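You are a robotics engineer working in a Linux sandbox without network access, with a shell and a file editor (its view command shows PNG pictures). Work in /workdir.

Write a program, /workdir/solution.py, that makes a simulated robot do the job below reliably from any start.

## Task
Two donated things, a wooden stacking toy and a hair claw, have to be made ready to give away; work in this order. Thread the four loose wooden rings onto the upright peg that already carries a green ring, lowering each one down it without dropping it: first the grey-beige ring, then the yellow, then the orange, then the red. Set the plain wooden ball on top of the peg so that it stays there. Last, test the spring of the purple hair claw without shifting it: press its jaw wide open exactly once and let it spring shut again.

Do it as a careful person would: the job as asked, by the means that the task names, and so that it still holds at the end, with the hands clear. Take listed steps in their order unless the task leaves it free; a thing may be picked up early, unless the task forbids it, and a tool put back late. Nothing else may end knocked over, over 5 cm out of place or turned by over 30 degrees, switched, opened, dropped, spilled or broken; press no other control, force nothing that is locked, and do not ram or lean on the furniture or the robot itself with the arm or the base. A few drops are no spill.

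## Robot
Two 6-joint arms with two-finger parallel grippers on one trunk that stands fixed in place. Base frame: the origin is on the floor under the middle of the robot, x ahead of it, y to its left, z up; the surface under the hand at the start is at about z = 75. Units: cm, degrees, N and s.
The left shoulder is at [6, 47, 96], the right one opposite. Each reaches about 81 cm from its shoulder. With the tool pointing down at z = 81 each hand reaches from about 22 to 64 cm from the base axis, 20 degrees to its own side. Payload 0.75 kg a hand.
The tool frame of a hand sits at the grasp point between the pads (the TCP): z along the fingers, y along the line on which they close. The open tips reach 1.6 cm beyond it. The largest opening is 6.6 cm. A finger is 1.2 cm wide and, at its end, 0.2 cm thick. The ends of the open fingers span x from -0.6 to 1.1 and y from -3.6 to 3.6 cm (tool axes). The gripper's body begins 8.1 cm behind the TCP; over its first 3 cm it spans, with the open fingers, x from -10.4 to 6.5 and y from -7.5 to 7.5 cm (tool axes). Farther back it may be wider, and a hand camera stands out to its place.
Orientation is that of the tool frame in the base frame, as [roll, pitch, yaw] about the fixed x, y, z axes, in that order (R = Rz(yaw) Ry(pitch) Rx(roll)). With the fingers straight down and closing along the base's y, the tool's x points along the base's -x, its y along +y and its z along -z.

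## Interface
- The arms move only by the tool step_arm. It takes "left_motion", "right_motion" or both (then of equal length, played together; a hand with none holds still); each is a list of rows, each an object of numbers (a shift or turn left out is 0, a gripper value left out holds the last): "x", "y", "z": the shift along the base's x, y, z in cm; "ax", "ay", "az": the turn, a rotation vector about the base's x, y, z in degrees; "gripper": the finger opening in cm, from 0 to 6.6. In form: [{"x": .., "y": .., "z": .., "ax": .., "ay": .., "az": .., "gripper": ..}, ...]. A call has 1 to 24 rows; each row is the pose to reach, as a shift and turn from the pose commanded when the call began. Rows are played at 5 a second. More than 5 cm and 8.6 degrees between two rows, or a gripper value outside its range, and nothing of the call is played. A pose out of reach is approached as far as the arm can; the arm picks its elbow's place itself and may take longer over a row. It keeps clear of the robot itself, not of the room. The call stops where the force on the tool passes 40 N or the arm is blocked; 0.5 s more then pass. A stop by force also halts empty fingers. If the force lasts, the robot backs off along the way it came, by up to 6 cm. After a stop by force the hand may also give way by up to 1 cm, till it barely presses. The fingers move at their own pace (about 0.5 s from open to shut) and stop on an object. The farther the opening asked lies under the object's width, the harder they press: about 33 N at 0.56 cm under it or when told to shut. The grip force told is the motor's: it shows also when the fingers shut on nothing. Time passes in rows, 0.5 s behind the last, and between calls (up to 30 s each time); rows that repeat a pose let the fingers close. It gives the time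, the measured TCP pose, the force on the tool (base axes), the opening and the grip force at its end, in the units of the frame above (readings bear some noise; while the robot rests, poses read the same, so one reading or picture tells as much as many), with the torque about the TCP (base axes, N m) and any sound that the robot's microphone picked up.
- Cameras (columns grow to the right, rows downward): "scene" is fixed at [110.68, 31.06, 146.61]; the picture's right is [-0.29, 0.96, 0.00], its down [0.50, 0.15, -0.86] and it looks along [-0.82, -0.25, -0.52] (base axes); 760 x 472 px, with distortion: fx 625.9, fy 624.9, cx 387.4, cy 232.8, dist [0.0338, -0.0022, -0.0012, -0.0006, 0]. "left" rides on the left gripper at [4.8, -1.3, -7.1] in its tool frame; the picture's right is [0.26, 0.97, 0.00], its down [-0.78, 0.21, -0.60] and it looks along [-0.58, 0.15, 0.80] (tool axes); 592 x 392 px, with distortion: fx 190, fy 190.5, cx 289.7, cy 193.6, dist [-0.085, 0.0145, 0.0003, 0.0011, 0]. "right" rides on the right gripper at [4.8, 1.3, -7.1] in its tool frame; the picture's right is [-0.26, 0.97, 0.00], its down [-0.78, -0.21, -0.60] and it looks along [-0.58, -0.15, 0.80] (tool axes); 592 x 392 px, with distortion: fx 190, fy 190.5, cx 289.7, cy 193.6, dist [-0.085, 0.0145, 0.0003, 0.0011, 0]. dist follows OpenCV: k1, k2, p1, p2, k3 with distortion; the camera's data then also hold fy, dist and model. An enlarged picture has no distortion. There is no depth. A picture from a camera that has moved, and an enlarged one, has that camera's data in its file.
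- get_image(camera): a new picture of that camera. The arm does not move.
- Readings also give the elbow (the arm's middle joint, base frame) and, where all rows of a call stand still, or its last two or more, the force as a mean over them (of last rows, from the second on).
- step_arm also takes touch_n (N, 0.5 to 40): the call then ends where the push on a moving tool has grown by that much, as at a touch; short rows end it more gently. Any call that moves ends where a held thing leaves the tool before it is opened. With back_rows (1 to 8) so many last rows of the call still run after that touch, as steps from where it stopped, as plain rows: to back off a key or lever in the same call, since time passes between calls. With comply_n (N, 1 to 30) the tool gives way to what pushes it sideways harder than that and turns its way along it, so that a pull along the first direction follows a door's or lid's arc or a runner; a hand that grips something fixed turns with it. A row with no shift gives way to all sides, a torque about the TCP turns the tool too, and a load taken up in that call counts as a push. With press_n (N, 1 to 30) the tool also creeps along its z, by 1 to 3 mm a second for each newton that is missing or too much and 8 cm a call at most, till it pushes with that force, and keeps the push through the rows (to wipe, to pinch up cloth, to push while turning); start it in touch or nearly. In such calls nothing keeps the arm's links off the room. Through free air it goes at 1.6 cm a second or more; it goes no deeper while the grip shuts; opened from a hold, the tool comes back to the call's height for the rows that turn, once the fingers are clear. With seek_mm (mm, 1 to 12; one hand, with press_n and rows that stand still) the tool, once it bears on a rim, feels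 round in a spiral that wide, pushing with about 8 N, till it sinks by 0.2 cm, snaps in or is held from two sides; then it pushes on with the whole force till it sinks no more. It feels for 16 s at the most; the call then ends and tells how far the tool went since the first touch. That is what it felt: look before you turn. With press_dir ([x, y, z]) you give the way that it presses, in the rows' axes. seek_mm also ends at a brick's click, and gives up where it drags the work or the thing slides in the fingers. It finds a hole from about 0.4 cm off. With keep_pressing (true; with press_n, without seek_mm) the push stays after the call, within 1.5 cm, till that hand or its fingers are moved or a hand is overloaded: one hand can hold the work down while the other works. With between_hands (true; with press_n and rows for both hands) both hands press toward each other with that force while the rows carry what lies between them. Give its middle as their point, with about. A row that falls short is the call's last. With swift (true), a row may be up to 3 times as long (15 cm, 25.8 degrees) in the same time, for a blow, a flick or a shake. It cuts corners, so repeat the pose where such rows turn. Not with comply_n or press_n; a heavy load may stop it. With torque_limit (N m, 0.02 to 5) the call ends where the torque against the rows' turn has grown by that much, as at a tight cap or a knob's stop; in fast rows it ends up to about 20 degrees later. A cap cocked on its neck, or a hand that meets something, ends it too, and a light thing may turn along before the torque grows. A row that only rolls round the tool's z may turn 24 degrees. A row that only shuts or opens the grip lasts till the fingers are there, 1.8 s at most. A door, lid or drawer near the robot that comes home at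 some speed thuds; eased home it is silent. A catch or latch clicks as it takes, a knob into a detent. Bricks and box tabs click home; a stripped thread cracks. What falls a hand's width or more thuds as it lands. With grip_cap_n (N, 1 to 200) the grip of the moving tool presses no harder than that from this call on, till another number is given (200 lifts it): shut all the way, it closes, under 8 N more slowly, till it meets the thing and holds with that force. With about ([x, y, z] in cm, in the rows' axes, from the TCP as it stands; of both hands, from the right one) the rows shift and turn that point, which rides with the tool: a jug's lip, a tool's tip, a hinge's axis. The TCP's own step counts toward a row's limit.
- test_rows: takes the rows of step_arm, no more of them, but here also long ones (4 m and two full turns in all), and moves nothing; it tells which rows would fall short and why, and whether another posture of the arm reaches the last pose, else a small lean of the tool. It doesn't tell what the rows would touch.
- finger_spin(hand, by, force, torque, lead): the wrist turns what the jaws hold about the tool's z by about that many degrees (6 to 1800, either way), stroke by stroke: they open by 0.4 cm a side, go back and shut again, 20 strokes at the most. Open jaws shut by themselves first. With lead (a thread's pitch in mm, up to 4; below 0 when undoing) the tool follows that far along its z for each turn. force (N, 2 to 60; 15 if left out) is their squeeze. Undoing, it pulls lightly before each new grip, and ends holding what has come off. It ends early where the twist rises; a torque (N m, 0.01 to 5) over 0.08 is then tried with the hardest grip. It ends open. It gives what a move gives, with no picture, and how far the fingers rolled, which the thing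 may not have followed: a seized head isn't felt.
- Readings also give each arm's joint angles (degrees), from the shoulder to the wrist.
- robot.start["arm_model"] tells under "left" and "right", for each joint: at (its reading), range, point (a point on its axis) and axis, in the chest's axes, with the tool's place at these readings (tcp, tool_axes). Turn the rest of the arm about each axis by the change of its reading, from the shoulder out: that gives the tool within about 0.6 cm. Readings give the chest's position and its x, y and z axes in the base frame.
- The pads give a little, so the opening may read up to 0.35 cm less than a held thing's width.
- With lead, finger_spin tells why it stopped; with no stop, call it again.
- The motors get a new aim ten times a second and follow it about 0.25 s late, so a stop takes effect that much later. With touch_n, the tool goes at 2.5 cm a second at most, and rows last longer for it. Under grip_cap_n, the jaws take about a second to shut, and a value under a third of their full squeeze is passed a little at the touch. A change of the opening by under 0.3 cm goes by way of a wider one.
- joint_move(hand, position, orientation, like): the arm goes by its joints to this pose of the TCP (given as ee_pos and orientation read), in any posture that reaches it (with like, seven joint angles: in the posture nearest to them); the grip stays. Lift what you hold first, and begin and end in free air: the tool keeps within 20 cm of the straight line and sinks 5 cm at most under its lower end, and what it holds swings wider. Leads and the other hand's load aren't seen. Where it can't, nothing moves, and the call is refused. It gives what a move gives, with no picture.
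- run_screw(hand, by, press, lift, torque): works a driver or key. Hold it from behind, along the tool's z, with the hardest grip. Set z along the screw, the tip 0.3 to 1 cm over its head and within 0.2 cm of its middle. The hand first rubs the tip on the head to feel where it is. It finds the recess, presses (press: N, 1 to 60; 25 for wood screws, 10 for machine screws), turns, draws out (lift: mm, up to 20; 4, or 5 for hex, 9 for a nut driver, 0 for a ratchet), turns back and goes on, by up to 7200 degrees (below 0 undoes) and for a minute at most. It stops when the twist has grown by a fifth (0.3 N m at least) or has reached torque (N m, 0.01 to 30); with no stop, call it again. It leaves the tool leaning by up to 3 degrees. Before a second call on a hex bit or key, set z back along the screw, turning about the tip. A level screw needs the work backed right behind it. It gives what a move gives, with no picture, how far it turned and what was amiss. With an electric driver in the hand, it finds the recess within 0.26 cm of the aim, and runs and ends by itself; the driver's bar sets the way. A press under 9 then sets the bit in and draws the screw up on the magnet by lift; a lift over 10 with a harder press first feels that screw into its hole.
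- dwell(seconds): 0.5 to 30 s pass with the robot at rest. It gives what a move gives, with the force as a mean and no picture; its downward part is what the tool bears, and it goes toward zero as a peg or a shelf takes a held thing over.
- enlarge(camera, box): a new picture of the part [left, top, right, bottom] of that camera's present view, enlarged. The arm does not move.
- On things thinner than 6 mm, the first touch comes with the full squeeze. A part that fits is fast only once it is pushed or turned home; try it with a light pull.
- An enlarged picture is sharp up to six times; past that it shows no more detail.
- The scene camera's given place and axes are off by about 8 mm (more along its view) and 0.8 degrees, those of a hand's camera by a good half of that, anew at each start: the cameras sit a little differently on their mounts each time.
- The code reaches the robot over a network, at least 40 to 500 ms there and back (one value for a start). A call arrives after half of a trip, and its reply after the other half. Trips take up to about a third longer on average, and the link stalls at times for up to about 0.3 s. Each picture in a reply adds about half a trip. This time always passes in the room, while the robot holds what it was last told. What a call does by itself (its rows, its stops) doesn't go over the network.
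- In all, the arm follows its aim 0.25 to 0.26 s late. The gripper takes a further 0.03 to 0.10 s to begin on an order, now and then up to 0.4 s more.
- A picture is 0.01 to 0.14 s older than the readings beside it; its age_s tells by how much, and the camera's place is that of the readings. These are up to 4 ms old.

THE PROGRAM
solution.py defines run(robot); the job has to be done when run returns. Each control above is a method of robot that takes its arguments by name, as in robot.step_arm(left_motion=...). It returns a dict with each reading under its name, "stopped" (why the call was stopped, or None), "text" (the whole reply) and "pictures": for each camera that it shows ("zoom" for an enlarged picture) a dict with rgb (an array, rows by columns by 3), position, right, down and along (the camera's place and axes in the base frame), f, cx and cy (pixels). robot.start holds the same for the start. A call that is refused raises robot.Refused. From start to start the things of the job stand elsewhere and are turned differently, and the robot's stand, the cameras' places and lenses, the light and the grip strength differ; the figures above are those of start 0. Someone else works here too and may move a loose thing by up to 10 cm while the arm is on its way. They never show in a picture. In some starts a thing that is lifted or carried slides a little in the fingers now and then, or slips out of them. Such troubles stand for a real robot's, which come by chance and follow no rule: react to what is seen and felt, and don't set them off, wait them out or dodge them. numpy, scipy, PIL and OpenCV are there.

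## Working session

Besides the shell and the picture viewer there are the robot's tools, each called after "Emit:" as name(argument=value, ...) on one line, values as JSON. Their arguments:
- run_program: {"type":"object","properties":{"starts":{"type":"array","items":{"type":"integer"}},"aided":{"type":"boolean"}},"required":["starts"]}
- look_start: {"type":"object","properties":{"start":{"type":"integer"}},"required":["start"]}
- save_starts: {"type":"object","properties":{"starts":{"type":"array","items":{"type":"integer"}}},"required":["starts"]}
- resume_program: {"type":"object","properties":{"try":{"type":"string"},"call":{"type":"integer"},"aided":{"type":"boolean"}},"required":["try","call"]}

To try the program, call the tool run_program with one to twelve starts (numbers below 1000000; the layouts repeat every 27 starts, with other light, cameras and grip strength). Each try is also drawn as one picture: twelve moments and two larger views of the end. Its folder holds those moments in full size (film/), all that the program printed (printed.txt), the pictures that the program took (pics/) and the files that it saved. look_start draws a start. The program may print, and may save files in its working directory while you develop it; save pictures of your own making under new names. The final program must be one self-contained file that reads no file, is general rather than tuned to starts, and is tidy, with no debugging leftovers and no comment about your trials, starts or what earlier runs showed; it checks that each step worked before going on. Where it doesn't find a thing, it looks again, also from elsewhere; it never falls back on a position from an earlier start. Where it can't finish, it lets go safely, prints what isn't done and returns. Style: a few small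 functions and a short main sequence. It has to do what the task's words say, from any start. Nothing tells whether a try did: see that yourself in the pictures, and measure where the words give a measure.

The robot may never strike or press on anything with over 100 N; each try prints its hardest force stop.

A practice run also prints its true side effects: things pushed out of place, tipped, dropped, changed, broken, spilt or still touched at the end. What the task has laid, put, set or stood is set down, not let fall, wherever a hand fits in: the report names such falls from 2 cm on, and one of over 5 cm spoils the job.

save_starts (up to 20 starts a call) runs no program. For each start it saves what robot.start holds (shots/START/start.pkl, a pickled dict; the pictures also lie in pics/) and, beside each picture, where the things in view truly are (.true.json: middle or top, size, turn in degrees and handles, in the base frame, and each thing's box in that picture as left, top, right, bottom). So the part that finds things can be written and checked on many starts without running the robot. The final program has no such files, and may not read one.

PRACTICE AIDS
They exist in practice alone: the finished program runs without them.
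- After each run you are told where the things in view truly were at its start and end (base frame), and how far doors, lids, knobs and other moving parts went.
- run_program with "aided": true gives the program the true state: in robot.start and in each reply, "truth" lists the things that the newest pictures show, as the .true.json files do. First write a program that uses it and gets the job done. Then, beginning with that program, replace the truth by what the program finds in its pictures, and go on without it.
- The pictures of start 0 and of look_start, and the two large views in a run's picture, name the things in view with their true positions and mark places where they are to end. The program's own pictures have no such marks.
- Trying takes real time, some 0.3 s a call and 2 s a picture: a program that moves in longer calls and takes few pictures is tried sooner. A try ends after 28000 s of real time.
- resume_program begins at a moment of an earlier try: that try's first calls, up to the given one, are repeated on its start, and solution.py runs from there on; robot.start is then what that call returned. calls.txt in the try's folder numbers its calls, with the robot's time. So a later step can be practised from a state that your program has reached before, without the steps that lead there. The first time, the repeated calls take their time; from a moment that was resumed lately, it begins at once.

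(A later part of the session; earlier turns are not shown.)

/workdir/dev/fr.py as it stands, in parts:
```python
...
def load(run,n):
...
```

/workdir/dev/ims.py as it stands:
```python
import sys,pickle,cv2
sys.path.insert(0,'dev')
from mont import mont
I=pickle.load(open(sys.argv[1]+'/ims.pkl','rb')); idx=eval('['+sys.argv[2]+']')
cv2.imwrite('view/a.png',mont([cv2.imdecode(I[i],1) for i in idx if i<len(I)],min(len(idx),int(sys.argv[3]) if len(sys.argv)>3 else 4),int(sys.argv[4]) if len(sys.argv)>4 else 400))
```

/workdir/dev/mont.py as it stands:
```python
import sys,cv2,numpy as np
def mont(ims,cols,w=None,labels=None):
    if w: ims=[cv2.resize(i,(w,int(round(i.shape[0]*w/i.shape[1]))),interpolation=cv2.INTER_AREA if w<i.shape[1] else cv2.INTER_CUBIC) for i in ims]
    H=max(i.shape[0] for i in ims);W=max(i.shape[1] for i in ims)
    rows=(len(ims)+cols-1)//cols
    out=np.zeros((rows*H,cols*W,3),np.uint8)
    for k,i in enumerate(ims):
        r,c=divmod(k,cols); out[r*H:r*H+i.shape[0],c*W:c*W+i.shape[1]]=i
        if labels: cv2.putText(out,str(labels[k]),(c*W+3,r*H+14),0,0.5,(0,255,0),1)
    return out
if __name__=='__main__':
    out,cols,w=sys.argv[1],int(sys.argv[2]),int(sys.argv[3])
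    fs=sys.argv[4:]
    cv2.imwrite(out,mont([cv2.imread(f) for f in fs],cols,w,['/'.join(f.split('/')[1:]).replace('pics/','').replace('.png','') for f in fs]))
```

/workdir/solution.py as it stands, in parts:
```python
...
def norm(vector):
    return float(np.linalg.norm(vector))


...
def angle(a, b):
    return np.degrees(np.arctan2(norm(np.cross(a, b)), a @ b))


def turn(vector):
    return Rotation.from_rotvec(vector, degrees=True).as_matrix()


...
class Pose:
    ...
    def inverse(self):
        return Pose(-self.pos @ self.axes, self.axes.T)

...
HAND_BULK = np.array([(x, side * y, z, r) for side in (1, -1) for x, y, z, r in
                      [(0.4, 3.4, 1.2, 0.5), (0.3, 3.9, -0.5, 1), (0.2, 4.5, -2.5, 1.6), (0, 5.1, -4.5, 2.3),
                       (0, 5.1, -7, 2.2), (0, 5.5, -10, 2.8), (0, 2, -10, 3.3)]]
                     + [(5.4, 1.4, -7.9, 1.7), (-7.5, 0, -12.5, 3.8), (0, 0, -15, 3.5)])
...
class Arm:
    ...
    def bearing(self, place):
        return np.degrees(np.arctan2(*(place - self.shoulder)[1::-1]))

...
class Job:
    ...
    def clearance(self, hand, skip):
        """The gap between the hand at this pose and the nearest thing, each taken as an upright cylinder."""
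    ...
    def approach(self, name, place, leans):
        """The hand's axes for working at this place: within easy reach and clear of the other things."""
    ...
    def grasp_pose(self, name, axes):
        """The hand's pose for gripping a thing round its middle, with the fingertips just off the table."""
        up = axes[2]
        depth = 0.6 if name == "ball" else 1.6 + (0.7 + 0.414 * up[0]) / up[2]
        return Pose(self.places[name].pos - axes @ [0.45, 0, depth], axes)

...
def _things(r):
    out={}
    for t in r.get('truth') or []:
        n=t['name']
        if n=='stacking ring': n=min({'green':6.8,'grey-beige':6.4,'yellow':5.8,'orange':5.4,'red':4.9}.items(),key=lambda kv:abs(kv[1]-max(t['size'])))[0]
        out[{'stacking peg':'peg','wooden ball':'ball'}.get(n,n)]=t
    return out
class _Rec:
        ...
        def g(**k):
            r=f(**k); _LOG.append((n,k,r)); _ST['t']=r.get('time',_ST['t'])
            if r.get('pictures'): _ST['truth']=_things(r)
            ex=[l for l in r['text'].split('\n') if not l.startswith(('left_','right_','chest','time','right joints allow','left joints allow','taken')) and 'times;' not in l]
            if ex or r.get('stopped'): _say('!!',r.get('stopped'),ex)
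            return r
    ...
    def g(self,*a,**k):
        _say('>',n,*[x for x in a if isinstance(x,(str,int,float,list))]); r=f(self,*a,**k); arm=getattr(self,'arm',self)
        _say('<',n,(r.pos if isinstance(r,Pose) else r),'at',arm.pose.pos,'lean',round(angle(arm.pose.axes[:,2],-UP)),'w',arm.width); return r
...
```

```bash
cd /workdir; cat runs/008_start0/out.txt | cut -c1-210; python3 dev/ims.py runs/008_start0 "13,14,15,16,17,18,19,20,21,22,27,28" 4 450
```

```text
  0     0s > locate ['peg', 'grey-beige', 'yellow', 'orange', 'red', 'ball']
  1     0s   fit#0 peg share 0.84 like 0.80 d [ 0.19  0.34 -0.14] [ 1.2 -1.8  0. ] err [-0.81 -1.26 -0.14] true [39.0, -28.0, 81.3] tilt 0
  1     0s   fit#1 grey-beige share 0.91 like 0.96 d [0.28 0.29 0.13] [-0.5  0.   0. ] err [-0.22 -0.91  0.13] true [53.7, -21.6, 75.9] tilt 0
  1     0s   fit#2 yellow share 1.00 like 1.00 d [0.16 0.05 0.07] [-0.6  0.6 -0. ] err [-0.44 -0.95  0.07] true [43.4, -19.8, 75.9] tilt 0
  1     0s   fit#3 orange share 0.98 like 1.00 d [ 0.16  0.17 -0.03] [-0.6  0.6  0. ] err [-0.84 -1.53 -0.03] true [39.0, -39.1, 75.9] tilt 0
  1     0s   fit#4 red share 1.00 like 1.00 d [-0.06  0.16 -0.06] [-0.3  0.2  0. ] err [-0.96 -1.24 -0.06] true [29.3, -25.8, 75.9] tilt 0
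  1     0s   fit#5 ball share 1.00 like 1.00 d [ 0.05  0.1  -0.19] [-0.1  0.  -0. ] err [-0.35 -0.7  -0.19] true [50.8, -2.4, 77.2] tilt 0
  1     0s < locate None at [ 30.54 -40.75 108.86] lean 0 w 6.61
  2     8s     mv [  7.65  11.49 -14.4 ] miss [-0.27 -0.11 -0.23] F [-3.0, -1.2, -0.4] w 6.61
  2     8s > calibrate_mount
  3     8s   fit#6 black share 0.74 like 0.53 d [-0.18 -0.46  0.83] [ 0.  -0.2  1.1] 
  3     8s < calibrate_mount True at [ 37.92 -29.37  94.23] lean 20 w 6.61
  3     8s > calibrate_skew
  4    10s     mv [ 2.68 -4.27  0.23] miss [-0.    0.03 -0.08] F [-3.9, -2.3, -3.2] w 6.61
  5    10s   fit#7 peg share 0.87 like 0.88 d [0.74 1.66 1.11] [ 1.6 -2.6 -0. ] err [-0.07  0.4   0.97] true [39.0, -28.0, 81.3] tilt 0
  6    14s     mv [-4.82  8.73  0.08] miss [ 0.08 -0.02 -0.14] F [-1.8, -0.2, -3.3] w 6.61
  7    14s   fit#8 peg share 0.99 like 0.85 d [-0.13  0.5  -0.52] [1.8 2.7 0. ] err [-0.21  0.9   0.46] true [39.0, -28.0, 81.3] tilt 0
  7    14s < calibrate_skew True at [ 35.86 -24.9   94.32] lean 18 w 6.61
  7    14s > pick grey-beige
  8    18s     mv [17.6   2.4  -1.32] miss [-0.14 -0.07 -0.44] F [-6.9, -5.7, -1.0] w 6.61
  9    18s   fit#9 grey-beige share 1.00 like 0.79 d [-1.25  1.76  0.01] [ 0.5  1.4 -0. ] err [-1.46  0.85  0.14] true [53.7, -21.6, 75.9] tilt 0
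 10    22s     mv [ -1.11   1.83 -10.4 ] miss [-0.12 -0.18 -0.06] F [-0.9, -0.8, 0.4] w 6.61
 11    22s   fit#10 grey-beige share 0.99 like 1.00 d [ 0.16 -0.06  0.11] [-0.  -0.1  0. ] err [-1.3   0.79  0.25] true [53.7, -21.6, 75.9] tilt 0
 12    24s     mv [ 0.29  0.12 -2.63] miss [-0.04  0.1  -0.01] F [3.0, 2.7, 0.5] w 6.61
 13    26s     mv [ 0.04 -0.1   0.01] miss [ 0.03 -0.01  0.03] F [5.0, 4.3, 0.8] w 6.61
 14    26s   fit#11 grey-beige share 0.95 like 1.00 d [ 0.08 -0.07  0.03] [-0.  0.  0.] err [-1.22  0.72  0.28] true [53.7, -21.6, 75.9] tilt 0
 15    28s     mv [ 0.04 -0.06 -0.3 ] miss [0.01 0.09 0.16] F [4.4, 4.3, 1.2] w 6.61
 16    30s     mv [-0.01 -0.09 -0.16] miss [-0.03 -0.1  -0.1 ] F [-1.6, -1.1, -0.8] w 6.61
 17    31s     mv [0.03 0.1  0.1 ] miss [ 0.03 -0.04 -0.02] F [0.4, 1.8, 0.1] w 6.61
 18    34s     mv [-0.03  0.04 -1.88] miss [-0.1  -0.14 -0.1 ] F [0.9, -0.2, 0.6] w 6.61
 19    35s     mv [0.1  0.14 0.1 ] miss [0.11 0.12 0.05] F [4.1, 4.2, -0.3] w 6.61
 20    37s     mv [-0.11 -0.12 -0.05] miss [-0.15 -0.02 -0.1 ] F [-6.8, -4.6, -0.3] w 6.61
 21    38s     mv [0.15 0.02 0.1 ] miss [0.1  0.08 0.09] F [5.9, 5.2, 0.6] w 6.61
 22    40s     mv [-0.1  -0.08 -0.09] miss [-0.13 -0.1  -0.12] F [0.2, 0.2, -0.3] w 6.61
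 23    42s     mv [0.13 0.1  0.12] miss [0.19 0.01 0.15] F [-1.8, 0.5, -0.1] w 6.61
 24    42s   fit#12 grey-beige share 0.82 like 0.96 d [-0.03 -0.13 -0.02] [0.1 0.2 0. ] err [-1.26  0.68  0.27] true [53.7, -21.7, 75.9] tilt 0
 25    46s < pick [ 0.62 -0.16  1.14] at [ 52.57 -20.9   77.46] lean 25 w 6.22
 25    46s > thread grey-beige
 26    49s     mv [ 0.    0.   15.54] miss [ 0.24  0.28 -0.78] F [4.8, 2.5, -2.6] w 6.22
 27    53s     mv [-7.19 -1.87  0.54] miss [ 0.04 -0.03  0.57] F [6.2, 2.5, -2.5] w 6.22
 28    57s     mv [-7.23 -1.84 -0.02] miss [0.03 0.01 0.28] F [-0.8, 0.2, -4.1] w 6.22
 29    58s     mv [-0.03 -0.01 -1.28] miss [-0.02  0.01  0.06] F [6.3, 1.2, -2.5] w 6.22
 30    58s   fit#13 grey-beige share 0.86 like 0.91 d [-0.04 -0.03 -0.01] [-1.2 -0.4  0. ] err [ 0.53 -0.25  0.77] true [38.0, -24.2, 90.3] tilt 3
 30    58s   fit#14 peg share 0.96 like 0.72 d [ 1.01 -0.77  0.2 ] [-1.5 -2.4  0. ] err [ 0.65 -0.2   0.71] true [39.0, -28.0, 81.3] tilt 0
 31    61s     mv [ 1.07 -0.73  0.14] miss [ 0.06 -0.02  0.36] F [-2.3, 0.5, -1.6] w 6.22
 32    61s   fit#15 grey-beige share 0.87 like 0.91 d [0. 0. 0.] [ 0.1 -0.2  0. ] err [ 0.47 -0.3   0.77] true [39.2, -24.9, 90.8] tilt 3
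 32    61s   fit#16 peg share 0.96 like 0.78 d [-0.01 -0.1   0.05] [-0.5 -3.   0. ] err [ 0.64 -0.3   0.76] true [39.0, -28.0, 81.3] tilt 0
 33    64s     mv [-0.03 -3.08 -1.81] miss [-0.07  0.01  0.1 ] F [-4.1, -1.1, -1.1] w 6.22
 34    66s     mv [ 0.07 -0.01 -0.1 ] miss [-0.02  0.01  0.05] F [-4.4, -1.1, 0.7] w 6.22
 35    66s   fit#17 grey-beige share 0.81 like 0.92 d [-0.01 -0.02  0.01] [-0.2  0.4 -0. ] err [ 0.5  -0.48  0.72] true [39.1, -27.8, 89.1] tilt 3
 36    69s     mv [ 0.02 -0.01 -1.15] miss [-0.02  0.01 -0.04] F [-2.8, -1.7, -1.8] w 6.22
 37    69s   fit#18 grey-beige share 0.81 like 0.92 d [-0.01 -0.02  0.01] [-0.2  0.6 -0. ] err [ 0.6  -0.49  0.63] true [39.0, -27.8, 88.0] tilt 3
 38    72s     mv [ 0.02 -0.01 -2.04] miss [ 0.01 -0.04  0.05] F [-0.8, -1.7, 0.4] w 6.22
 39    72s   fit#19 grey-beige share 0.48 like 0.90 d [ 0.08  0.11 -0.12] [1.1 0.5 0. ] err [ 0.73 -0.51  0.52] true [39.0, -27.7, 86.0] tilt 3
 40    75s     mv [-0.01  0.04 -2.12] miss [-0.09  0.    0.03] F [0.2, -1.1, 0.2] w 6.22
 41    75s   fit#20 grey-beige share 0.73 like 0.78 d [-0.01 -0.04  0.04] [-0.7  0.8 -0. ] err [ 0.63 -0.72  0.58] true [38.9, -27.6, 84.0] tilt 3
 42    78s     mv [ 0.09 -0.   -2.11] miss [-0.03  0.03  0.01] F [1.9, -0.9, 0.2] w 6.22
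 43    78s   fit#21 grey-beige share 0.68 like 0.79 d [-0.01 -0.02 -0.  ] [0.1 0.4 0. ] err [ 0.7  -0.87  0.54] true [38.9, -27.4, 81.9] tilt 3
 44    81s     mv [ 0.03 -0.03 -2.08] miss [ 0.01  0.   -0.06] F [-0.4, -0.4, 1.1] w 6.22
 45    81s   fit#22 grey-beige share 0.69 like 0.79 d [-0.01 -0.04  0.01] [-0.2  0.1 -0. ] err [ 0.63 -0.91  0.41] true [39.0, -27.4, 79.9] tilt 3
 47    87s     mv [ 0.   0.  11.4] miss [ 0.05  0.   -0.5 ] F [8.8, 2.1, -2.5] w 6.59
 48    90s < thread None at [ 39.58 -28.19  92.51] lean 25 w 6.59
 48    90s > pick yellow
 49    94s     mv [1.69 3.73 0.24] miss [ 0.12 -0.04  0.31] F [-1.2, -2.8, -1.7] w 6.59
 50    99s     mv [ 1.57  3.78 -0.07] miss [-0.02  0.04 -0.05] F [-4.6, -6.6, -1.0] w 6.59
 51    99s   fit#23 yellow share 1.00 like 0.57 d [-1.31  2.64 -0.51] [2.1 2.4 0. ] err [-1.75  1.7  -0.44] true [43.4, -19.8, 75.9] tilt 0
 52   102s     mv [ -1.29   2.6  -11.37] miss [-0.1  -0.13 -0.11] F [2.9, 3.9, 0.3] w 6.59
 53   102s   fit#24 yellow share 0.95 like 1.00 d [ 0.57 -0.26  0.1 ] [0.4 0.  0. ] err [-1.18  1.44 -0.34] true [43.4, -19.8, 75.9] tilt 0
 54   105s     mv [ 0.66 -0.13 -2.59] miss [-0.08 -0.04 -0.17] F [4.6, 5.1, -0.9] w 6.59
 55   107s     mv [0.08 0.04 0.17] miss [0.01 0.04 0.02] F [8.9, 10.2, -0.6] w 6.59
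 56   107s   fit#25 yellow share 0.88 like 1.00 d [ 0.09 -0.11  0.07] [ 0.1 -0.2  0. ] err [-1.1   1.33 -0.27] true [43.4, -19.8, 75.9] tilt 0
 57   109s     mv [ 0.08 -0.14 -0.26] miss [ 0.   -0.02  0.13] F [-3.2, -1.5, 0.5] w 6.59
 58   112s     mv [-0.    0.02 -2.03] miss [-0.01 -0.06  0.07] F [2.8, 1.6, 1.8] w 6.59
 59   112s   fit#26 yellow share 0.68 like 0.98 d [ 0.04 -0.2  -0.06] [-0.4  0.2  0. ] err [-1.06  1.14 -0.33] true [43.4, -19.8, 75.9] tilt 0
 60   115s < pick [0.36 0.04 1.19] at [ 42.28 -18.49  76.8 ] lean 25 w 5.48
 60   115s > thread yellow
 61   119s     mv [ 0.   0.  16.2] miss [ 0.16  0.28 -0.86] F [13.7, 14.1, 1.2] w 5.48
 62   121s     mv [-0.2  -5.79  0.68] miss [ 0.08 -0.04  0.38] F [12.3, 10.3, 1.4] w 5.48
 63   124s     mv [-0.28 -5.75  0.29] miss [-0.03  0.04  0.23] F [7.9, 6.5, -0.8] w 5.48
 64   126s     mv [ 0.03 -0.04 -1.23] miss [-0.11 -0.09  0.47] F [-3.8, -2.2, -1.3] w 5.48
 65   126s   fit#27 yellow share 0.85 like 0.76 d [-0.09 -0.13 -0.02] [-1.1  2.8 -0. ] err [-1.17  0.94  0.1 ] true [43.2, -31.0, 91.6] tilt 2
 65   126s   fit#28 peg share 0.00 like 0.40 d [-1.99  1.33 -1.21] [ 1.5  2.  -0. ] err [-1.35  0.63 -0.45] true [39.0, -27.6, 81.3] tilt 0
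 65   126s Traceback (most recent call last):
  File "solution.py", line 653, in run
    try: _run(_Rec(robot))
         ~~~~^^^^^^^^^^^^^
  File "solution.py", line 596, in run
    job.thread(name, held)
    ~~~~~~~~~~^^^^^^^^^^^^
  File "solution.py", line 641, in g
    _say('>',n,*[x for x in a if isinstance(x,(str,int,float,list))]); r=f(self,*a,**k); arm=getattr(self,'arm',self)
                                                                         ~^^^^^^^^^^^^^
  File "solution.py", line 570, in thread
    raise Failed("no peg")
<run_path>.Failed: no peg

 65   126s cpu 13.152631098
```

View /workdir/view/a.png

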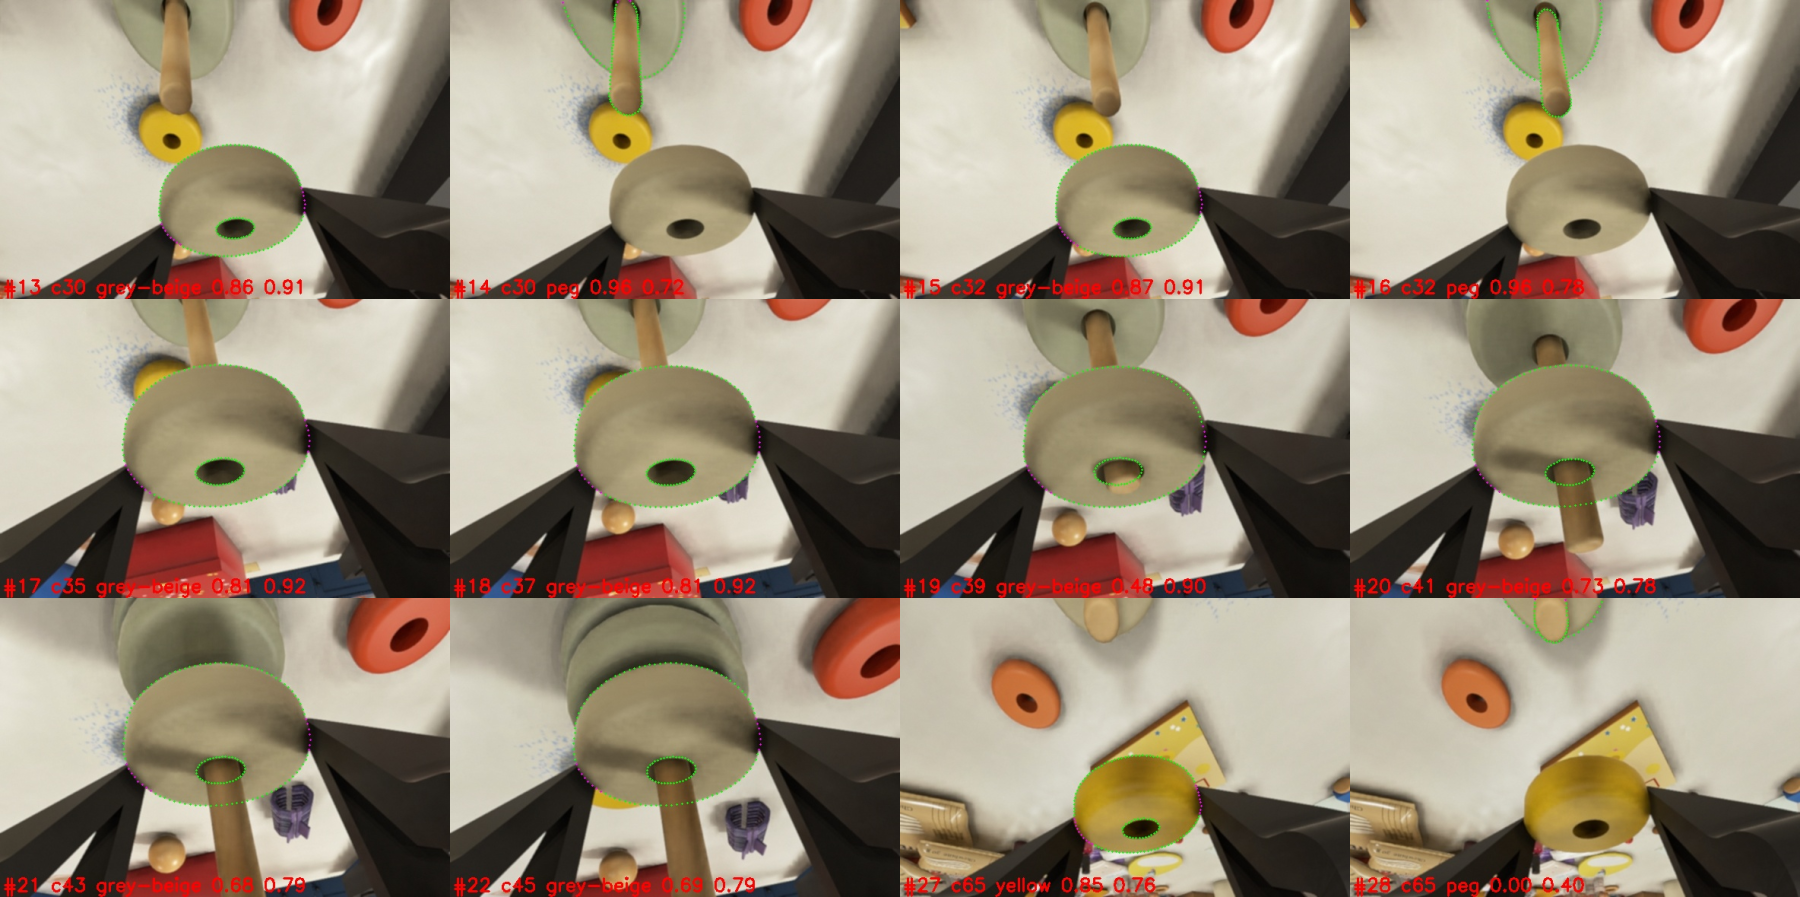

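```bash
cd /workdir; ls shots/0 shots/0/pics; python3 - <<'E'
import json,glob
f=glob.glob('shots/0/pics/*scene*.true.json')[0]
d=json.load(open(f))
for t in (d if isinstance(d,list) else d.get('things',d)): print({k:v for k,v in t.items() if k!='box'})
E
cat dev/t_find.py
```

```text
shots/0:
pics
start.pkl

shots/0/pics:
000_left.json
000_left.png
000_left.true.json
000_right.json
000_right.png
000_right.true.json
000_scene.json
000_scene.png
000_scene.true.json
{'name': 'stacking ring', 'centre': [53.7, -21.6, 75.9], 'size': [6.4, 6.1, 1.8], 'yaw': -84.0, 'tilt': 0, 'foot_top_z': [75.0, 76.8]}
{'name': 'stacking peg', 'centre': [39.0, -28.0, 81.3], 'size': [7.2, 7.2, 12.6], 'yaw': -90.0, 'tilt': 0, 'foot_top_z': [75.0, 87.6]}
{'name': 'stacking ring', 'centre': [43.4, -19.8, 75.9], 'size': [5.8, 5.5, 1.8], 'yaw': -9.0, 'tilt': 0, 'foot_top_z': [75.0, 76.8]}
{'name': 'stacking ring', 'centre': [39.0, -39.1, 75.9], 'size': [5.4, 5.1, 1.8], 'yaw': 85.0, 'tilt': 0, 'foot_top_z': [75.0, 76.8]}
{'name': 'stacking ring', 'centre': [29.3, -25.8, 75.9], 'size': [4.9, 4.7, 1.8], 'yaw': -129.0, 'tilt': 0, 'foot_top_z': [75.0, 76.8]}
{'name': 'wooden ball', 'centre': [50.8, -2.4, 77.2], 'size': [4.6, 4.6, 4.5], 'yaw': -67.0, 'tilt': 0, 'foot_top_z': [75.0, 79.5]}
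{'name': 'hair claw jaw', 'centre': [35.8, -5.0, 76.7], 'moves': 'turns', 'axis': [0.0, -1.0, 0.0], 'pivot': [34.6, -5.0, 78.1], 'now': -0.0, 'shut_open': [0.0, 60.0]}
{'name': 'packing card', 'centre': [47.0, 54.0, 75.0], 'size': [12.7, 7.6, 0.0], 'yaw': -90.0, 'tilt': 0, 'foot_top_z': [75.0, 75.0]}
{'name': 'stacking ring', 'centre': [39.0, -28.0, 77.7], 'size': [6.8, 6.5, 1.8], 'yaw': -90.0, 'tilt': 0, 'foot_top_z': [76.8, 78.6]}
{'name': 'ink pad', 'centre': [59.0, 50.0, 75.8], 'size': [11.0, 14.4, 1.6], 'yaw': -90.0, 'tilt': 0, 'foot_top_z': [75.0, 76.6]}
{'name': 'rubber stamp', 'centre': [57.0, 60.0, 78.9], 'size': [6.2, 3.2, 7.8], 'yaw': -90.0, 'tilt': 0, 'foot_top_z': [75.0, 82.8], 'handles': [[57.0, 60.0, 81.1]]}
{'name': 'gift box lid', 'centre': [54.9, 22.0, 83.9], 'size': [28.0, 18.0, 2.0], 'yaw': -88.0, 'tilt': 0, 'foot_top_z': [82.9, 84.9]}
{'name': 'nail polish bottle cap', 'centre': [53.1, -61.7, 79.5], 'size': [1.6, 1.6, 6.0], 'yaw': -90.0, 'tilt': 0, 'foot_top_z': [76.5, 82.5]}
{'name': 'song book', 'centre': [56.1, -38.0, 75.6], 'size': [14.0, 14.0, 1.2], 'yaw': -102.0, 'tilt': 0, 'foot_top_z': [75.0, 76.2]}
{'name': 'gift box', 'centre': [54.9, 22.0, 79.8], 'size': [27.3, 17.3, 9.7], 'yaw': -88.0, 'tilt': 0, 'foot_top_z': [75.0, 84.7]}
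{'name': 'nail polish bottle cap', 'centre': [52.5, -64.7, 79.5], 'size': [1.6, 1.6, 6.0], 'yaw': -90.0, 'tilt': 0, 'foot_top_z': [76.5, 82.5]}
import sys,json,time,pickle; sys.path.insert(0,'.')
import solution as S, numpy as np
cn=sys.argv[1]; t0=time.time()
for s in eval(sys.argv[2]):
    d=pickle.load(open(f'shots/{s}/start.pkl','rb')); p=d['pictures'][cn]; T={}
    for c in ['scene','right']: T.update(S._things({'truth':json.load(open(f'shots/{s}/pics/000_{c}.true.json'))['things']}))
    S._ST['truth']=T; v=S.View(p,S.camera_pose(p),S.table_colour(p['rgb'])); j=S.Job.__new__(S.Job); j.stacked=[]; o=[]
    for n in ['peg',*S.RING_RADIUS,'ball']:
        k=len(S._OUT); r=v.find(j.shape(n),j.height(n)); w=[l.split() for l in S._OUT[k:]]
        o.append(f"{n[:3]} "+','.join(f'{x[5]}/{x[7]}' for x in w)+(' NONE' if r is None else f" {np.hypot(*(r.pos-T[n]['centre'])[:2]):.1f}"))
    print(s,' | '.join(o))
print(time.time()-t0); pickle.dump(S._IMS,open('view/ims.pkl','wb'))
```

```bash
cd /workdir; python3 dev/mont.py view/a.png 2 700 runs/004_start2/pics/027_zoom.png runs/003_start14/pics/006*.png runs/003_start14/pics/007*.png runs/003_start14/pics/008*.png
```

```text
(no output)
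```

View /workdir/view/a.png

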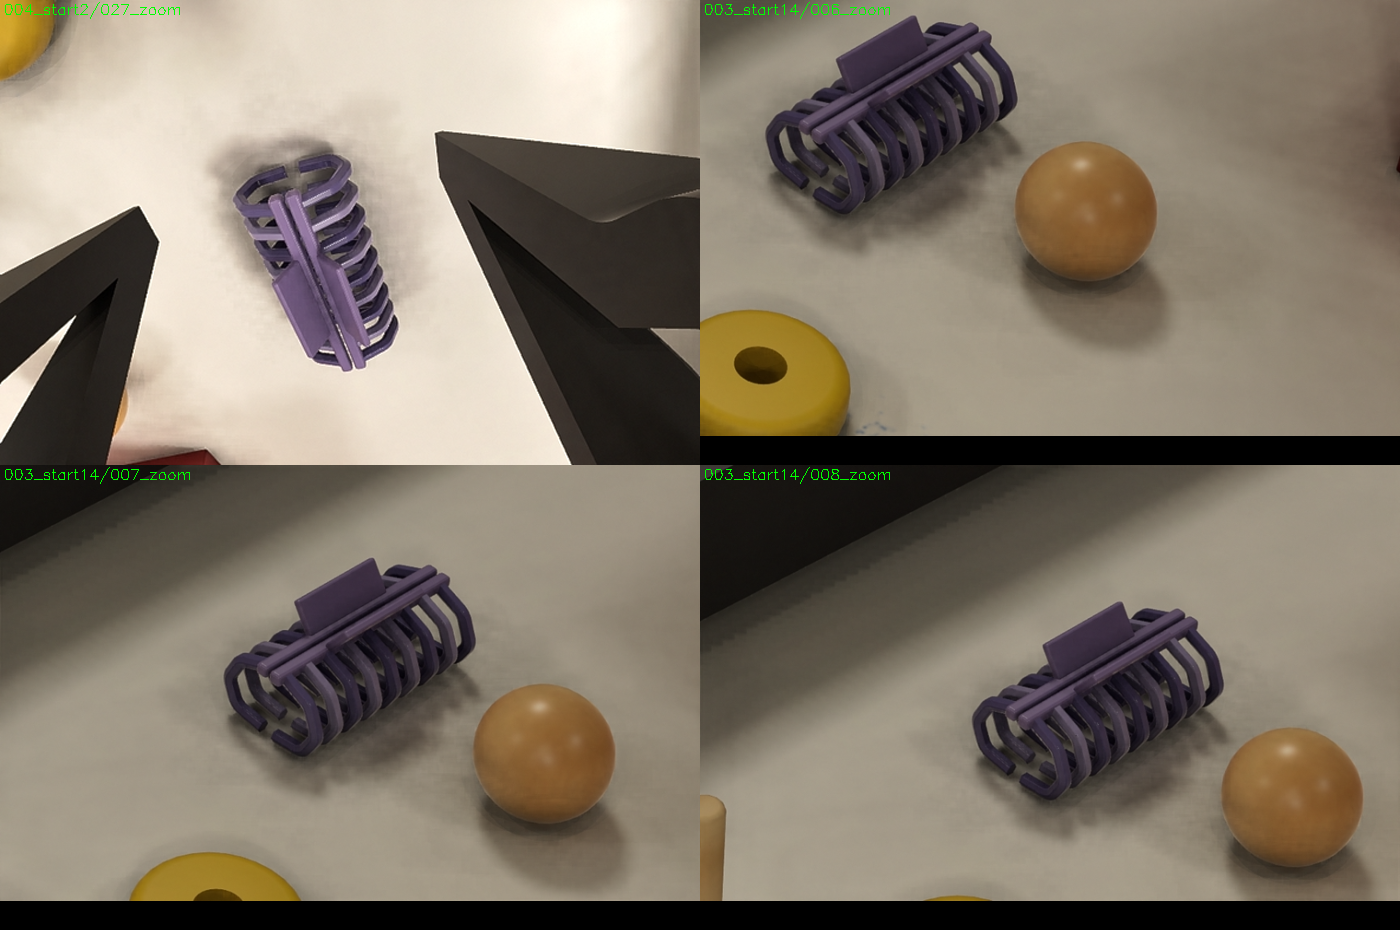

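```bash
cd /workdir; cat > dev/t_clear.py <<'E'
import sys,json,pickle; sys.path.insert(0,'.')
import solution as S, numpy as np
class R: pass
for s in range(27):
    r=R(); r.start=pickle.load(open(f'shots/{s}/start.pkl','rb')); L=[]
    for c in ['scene','right','left']: L+=json.load(open(f'shots/{s}/pics/000_{c}.true.json'))['things']
    T=S._things({'truth':L}); j=S.Job(r)
    for n in ['peg',*S.RING_RADIUS,'ball']: j.places[n]=S.Pose(np.array(T[n]['centre'])+[0,0,6.3*(n=='peg')])
    pv=T['hair claw jaw']['pivot']
    if 'claw' in getattr(S,'HEIGHT',{}): j.places['claw']=S.Pose(pv)
    others=[t for n,t in T.items() if n not in j.places and 'size' in t and n!='green']+[dict(name='claw',centre=[pv[0],pv[1],77.2],size=[4.5,9,4.4],yaw=0)]
    def gap(h):
        b=h(S.HAND_BULK[:,:3]); o=[]
        for t in others:
            l=S.Pose(t['centre'],S.turn([0,0,t['yaw']])).inverse()(b)
            o.append(((np.linalg.norm((abs(l)-np.array(t['size'])/2).clip(0),axis=1)-S.HAND_BULK[:,3]).min(),t['name']))
        return min(o)
    out=[]
    for n in [*S.RING_RADIUS,'ball']:
        p=j.places[n].pos; ax=j.approach(n,p+S.UP,range(15,56,5)); h=j.grasp_pose(n,ax)
        tw=(np.degrees(np.arctan2(-ax[0,1],ax[1,1]))-j.arm.bearing(p)+180)%360-180; g=gap(h)
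        out.append(f"{n[:3]} L{S.angle(ax[:,2],-S.UP):.0f} T{tw:4.0f} c{j.clearance(h,n):4.1f}"+(f" {g[1][:9]} {g[0]:.1f}" if g[0]<3 else ''))
        j.stacked.append(n); del j.places[n]
    print(s,' | '.join(out))
E
python3 dev/t_clear.py
```

```text
0 gre L25 T -40 c 3.4 | yel L25 T-110 c 2.9 | ora L25 T  70 c 6.0 | red L25 T -80 c 4.8 | bal L25 T   0 c16.2
1 gre L25 T -10 c 5.4 | yel L25 T-100 c 2.8 claw 1.3 | ora L25 T  80 c 2.9 | red L25 T -80 c 4.6 | bal L30 T -10 c14.4
2 gre L25 T -40 c 3.5 song book 2.1 | yel L25 T-100 c 3.2 claw 1.5 | ora L25 T  70 c 4.9 | red L25 T -70 c 4.1 | bal L35 T  10 c14.3
3 gre L25 T -30 c 3.9 song book 2.7 | yel L25 T-100 c 3.2 claw 1.8 | ora L25 T  70 c 5.3 | red L25 T -70 c 3.0 | bal L40 T   0 c15.3
4 gre L25 T -40 c 3.4 | yel L25 T -90 c 3.0 claw 0.8 | ora L25 T  70 c 5.2 | red L25 T -70 c 5.4 | bal L25 T   0 c 7.8
5 gre L25 T -40 c 2.8 | yel L25 T-110 c 3.4 claw 2.9 | ora L25 T  80 c 5.1 | red L25 T -70 c 3.4 | bal L30 T   0 c14.3
6 gre L25 T   0 c 8.0 | yel L25 T-110 c 3.2 claw 2.3 | ora L25 T  70 c 5.0 | red L25 T -70 c 5.9 | bal L25 T   0 c13.0 claw 1.4
7 gre L25 T -40 c 3.9 | yel L25 T  80 c 2.7 | ora L25 T  80 c 5.8 | red L25 T -70 c 7.1 | bal L25 T -40 c 8.5 claw 1.7
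8 gre L25 T -40 c 3.4 | yel L25 T -50 c 3.3 | ora L25 T  70 c 4.4 | red L25 T -70 c 5.0 | bal L30 T   0 c17.8
9 gre L25 T   0 c 4.9 | yel L25 T -80 c 3.1 claw 1.8 | ora L25 T  70 c 6.6 | red L25 T -80 c 3.3 | bal L25 T   0 c12.2
10 gre L25 T -40 c 5.9 | yel L25 T-110 c 3.5 | ora L25 T  80 c 4.2 | red L25 T -80 c 2.8 | bal L25 T   0 c17.1
11 gre L25 T -40 c 3.4 | yel L25 T-110 c 2.7 claw 2.4 | ora L25 T  70 c 6.3 | red L25 T -70 c 2.3 | bal L25 T   0 c15.1 claw 0.8
12 gre L25 T   0 c 6.6 | yel L25 T -90 c 3.2 claw 1.1 | ora L25 T  70 c 5.7 | red L25 T -70 c 6.6 | bal L35 T   0 c13.7 claw 0.9
13 gre L25 T   0 c10.4 | yel L25 T-100 c 3.6 claw 1.0 | ora L25 T -90 c 3.7 | red L25 T -80 c 7.4 | bal L45 T  10 c14.9
14 gre L25 T -50 c 3.0 | yel L25 T-100 c 3.3 claw 1.0 | ora L25 T  80 c 5.7 | red L25 T -70 c 4.1 | bal L25 T -30 c10.7 claw 0.9
15 gre L25 T   0 c 5.4 | yel L25 T -80 c 3.2 claw 0.8 | ora L25 T  60 c 4.1 | red L25 T -70 c 3.7 | bal L35 T   0 c12.8 claw 2.4
16 gre L25 T -30 c 3.4 | yel L25 T -80 c 3.4 claw 1.6 | ora L25 T  60 c 3.6 | red L25 T -70 c 2.7 | bal L40 T   0 c10.5
17 gre L25 T   0 c 5.5 | yel L25 T -90 c 2.3 claw 1.2 | ora L25 T  60 c 4.8 | red L25 T -70 c 8.9 | bal L25 T   0 c 8.3 claw -0.7
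18 gre L25 T -40 c 4.4 | yel L25 T -40 c 4.0 claw 0.1 | ora L25 T  70 c 5.6 | red L25 T -70 c 7.6 | bal L35 T   0 c14.9
19 gre L25 T   0 c 6.4 | yel L25 T -90 c 2.7 claw 2.3 | ora L25 T  70 c 7.3 | red L25 T -70 c 5.2 | bal L35 T   0 c15.8 claw 2.8
20 gre L25 T -40 c 6.1 | yel L25 T -50 c 6.2 claw 1.8 | ora L25 T  80 c 7.1 | red L30 T -70 c 3.3 | bal L30 T -20 c16.3
21 gre L25 T -40 c 3.4 | yel L25 T-110 c 3.5 | ora L25 T  80 c 4.2 | red L25 T -80 c 4.5 | bal L30 T   0 c19.1
22 gre L30 T -20 c 3.7 | yel L25 T -30 c 5.5 | ora L25 T  60 c 6.6 | red L25 T -80 c 9.8 | bal L45 T -10 c15.4
23 gre L25 T -40 c 3.5 | yel L25 T-100 c 3.0 claw 0.8 | ora L25 T  70 c 8.3 | red L25 T -80 c 7.4 | bal L25 T   0 c12.2
24 gre L25 T -40 c 3.4 | yel L25 T-100 c 3.6 claw 1.9 | ora L25 T  70 c 8.0 | red L25 T -80 c 3.5 | bal L45 T -10 c17.6
25 gre L25 T  30 c 7.0 | yel L25 T-100 c 3.5 claw 1.3 | ora L25 T  90 c 3.1 | red L25 T -80 c 6.9 | bal L30 T -10 c13.3
26 gre L25 T  10 c 2.9 | yel L25 T-100 c 3.3 claw 1.2 | ora L25 T  70 c 5.2 | red L25 T -70 c 3.0 | bal L25 T   0 c 8.3
```

```bash
cd /workdir; cat runs/004_start2/pics/027_zoom.json; echo; cat runs/003_start14/pics/007_zoom.json; echo; python3 - <<'E'
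import json
for s in (2,14):
    for t in json.load(open(f'shots/{s}/pics/000_scene.true.json'))['things']:
        if 'claw' in t['name'] or 'ball' in t['name']: print(s,t)
import cv2
a=cv2.imread('runs/003_start14/pics/007_zoom.png'); b=cv2.imread('runs/004_start2/pics/027_zoom.png'); print(a.shape,b.shape)
E
```

```text
{"position": [32.17, -11.76, 90.91], "right": [-0.9662, 0.2578, 0.0032], "down": [0.2076, 0.7706, 0.6024], "along": [0.1528, 0.5827, -0.7982], "f": 391.6, "cx": 272.7, "cy": 227.0, "age_s": 0.016}
{"position": [78.2, -63.17, 141.07], "right": [0.6277, 0.7785, 0.0], "down": [0.4438, -0.3578, -0.8216], "along": [-0.6396, 0.5157, -0.57], "f": 3011.4, "cx": -204.8, "cy": -43.4, "age_s": 0.091}
2 {'name': 'wooden ball', 'centre': [49.2, 4.4, 77.2], 'size': [4.6, 4.6, 4.5], 'yaw': 150.0, 'tilt': 0, 'foot_top_z': [75.0, 79.5], 'box': [450, 282, 477, 309]}
2 {'name': 'hair claw jaw', 'centre': [35.8, 0.0, 76.7], 'moves': 'turns', 'axis': [0.0, -1.0, 0.0], 'pivot': [34.6, 0.0, 78.1], 'now': -0.0, 'shut_open': [0.0, 60.0], 'box': [370, 253, 412, 289]}
14 {'name': 'wooden ball', 'centre': [37.6, 0.6, 77.2], 'size': [4.6, 4.6, 4.5], 'yaw': -48.0, 'tilt': 0, 'foot_top_z': [75.0, 79.5], 'box': [524, 286, 554, 315]}
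14 {'name': 'hair claw jaw', 'centre': [30.8, 0.0, 76.7], 'moves': 'turns', 'axis': [0.0, -1.0, 0.0], 'pivot': [29.6, 0.0, 78.1], 'now': -0.0, 'shut_open': [0.0, 60.0], 'box': [482, 263, 525, 301]}
14 {'name': 'hair claw', 'centre': [28.4, 0.0, 77.2], 'size': [9.0, 2.3, 4.4], 'yaw': -90.0, 'tilt': 0, 'foot_top_z': [75.0, 79.4], 'box': [473, 260, 517, 296]}
(473, 760, 3) (393, 592, 3)
```

```bash
cd /workdir; python3 - <<'E'
import cv2,numpy as np
a=cv2.imread('runs/003_start14/pics/007_zoom.png')[80:340,230:530]; b=cv2.imread('runs/004_start2/pics/027_zoom.png')[120:328,180:360]
a=cv2.resize(a,None,fx=4,fy=4,interpolation=cv2.INTER_CUBIC); b=cv2.resize(b,None,fx=5,fy=5,interpolation=cv2.INTER_CUBIC)
a=(255*(a/255.)**.6).astype(np.uint8)
cv2.imwrite('view/a.png',np.hstack([a,b]))
E
```

```text
(no output)
```

View /workdir/view/a.png

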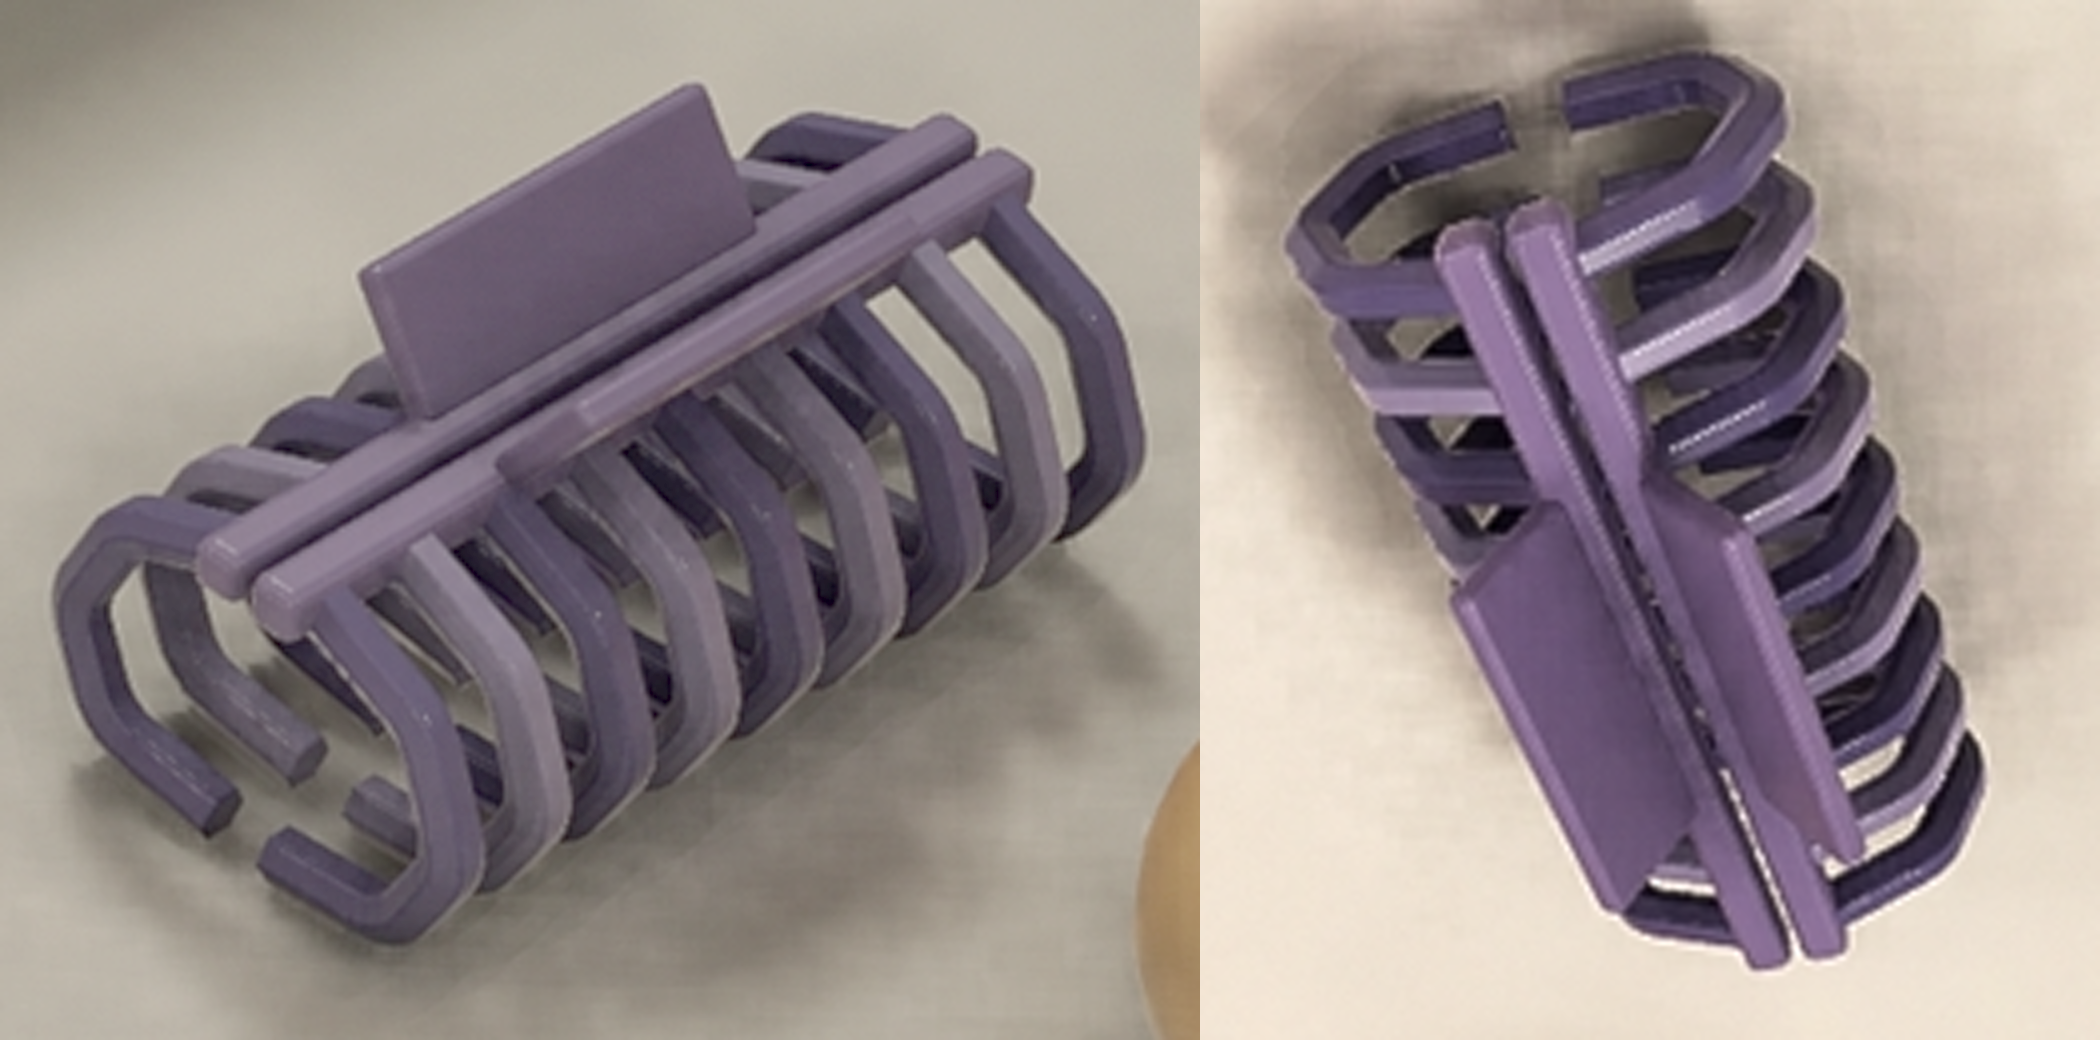

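```bash
cd /workdir; cat > dev/claw_geo.py <<'E'
import json,numpy as np
from scipy.optimize import least_squares
from scipy.spatial.transform import Rotation as R
C=[json.load(open(f)) for f in ['runs/003_start14/pics/007_zoom.json','runs/004_start2/pics/027_zoom.json']]; piv=[[29.6,0,78.1],[34.6,0,78.1]]
A=[('t',-1,-1,125,520),('m',-1,-1,80,600),('l',-1,-1,108,725),('e',-1,-1,222,812),('t',1,-1,405,712),('m',1,-1,445,850),('l',1,-1,400,915),('e',1,-1,275,850),('t',1,1,1085,320),('m',1,1,1112,440),('s',-1,1,955,125),('s',1,1,1012,160),('s',-1,-1,222,545),('s',1,-1,278,585),('w',-1,-1,370,272),('w',-1,1,697,92),('w',1,-1,585,412),('w',1,1,915,225)]
B=[('e',1,-1,1508,125),('l',1,-1,1385,165),('m',1,-1,1305,240),('t',1,-1,1335,285),('e',-1,-1,1568,105),('l',-1,-1,1700,80),('m',-1,-1,1758,115),('t',-1,-1,1700,200),('s',1,-1,1468,240),('s',-1,-1,1538,222),('s',1,1,1768,965),('s',-1,1,1825,955),('w',1,-1,1462,600),('w',1,1,1615,905),('w',-1,-1,1732,530),('w',-1,1,1855,850),('t',-1,1,1940,855),('m',-1,1,1965,765)]
def res(x):
    P={'t':(x[0],x[8],x[1]),'m':(x[2],x[8],x[3]),'l':(x[4],x[8],x[5]),'e':(x[6],x[8],x[7]),'s':(x[9],4.47,x[10]),'w':(x[11],x[12],1.25)}; o=[]
    for i,(L,f) in enumerate([(A,lambda u,v:((u+.5)/4-.5+230,(v+.5)/4-.5+80)),(B,lambda u,v:((u-1199.5)/5-.5+180,(v+.5)/5-.5+120))]):
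        c=C[i]; M=np.array([c['right'],c['down'],c['along']]); d=x[13+6*i:19+6*i]
        for k,sx,sy,u,v in L:
            p=M@(R.from_rotvec(d[3:],degrees=True).apply(np.array(P[k])*[sx,sy,1])+piv[i]+d[:3]-c['position'])
            o+=list(p[:2]/p[2]*c['f']+[c['cx'],c['cy']]-f(u,v))
        o+=list(d[3:]/[.8,4][i])
    return o
s=least_squares(res,np.r_[1.5,-.5,2.1,-1.5,1.6,-2.6,.3,-2.9,4,.3,.25,1.1,1.9,np.zeros(12)])
np.set_printoptions(precision=2,suppress=True); print(s.x,np.std(s.fun))
E
python3 dev/claw_geo.py
```

```text
[ 1.57 -0.5   2.03 -1.6   1.56 -2.64  0.3  -2.78  4.08  0.31  0.19  1.17
  1.97  0.61  0.43  0.74 -0.33 -0.43  0.05  0.48 -0.52 -1.03 -0.58  0.99
  2.72] 0.9427517143625603
```

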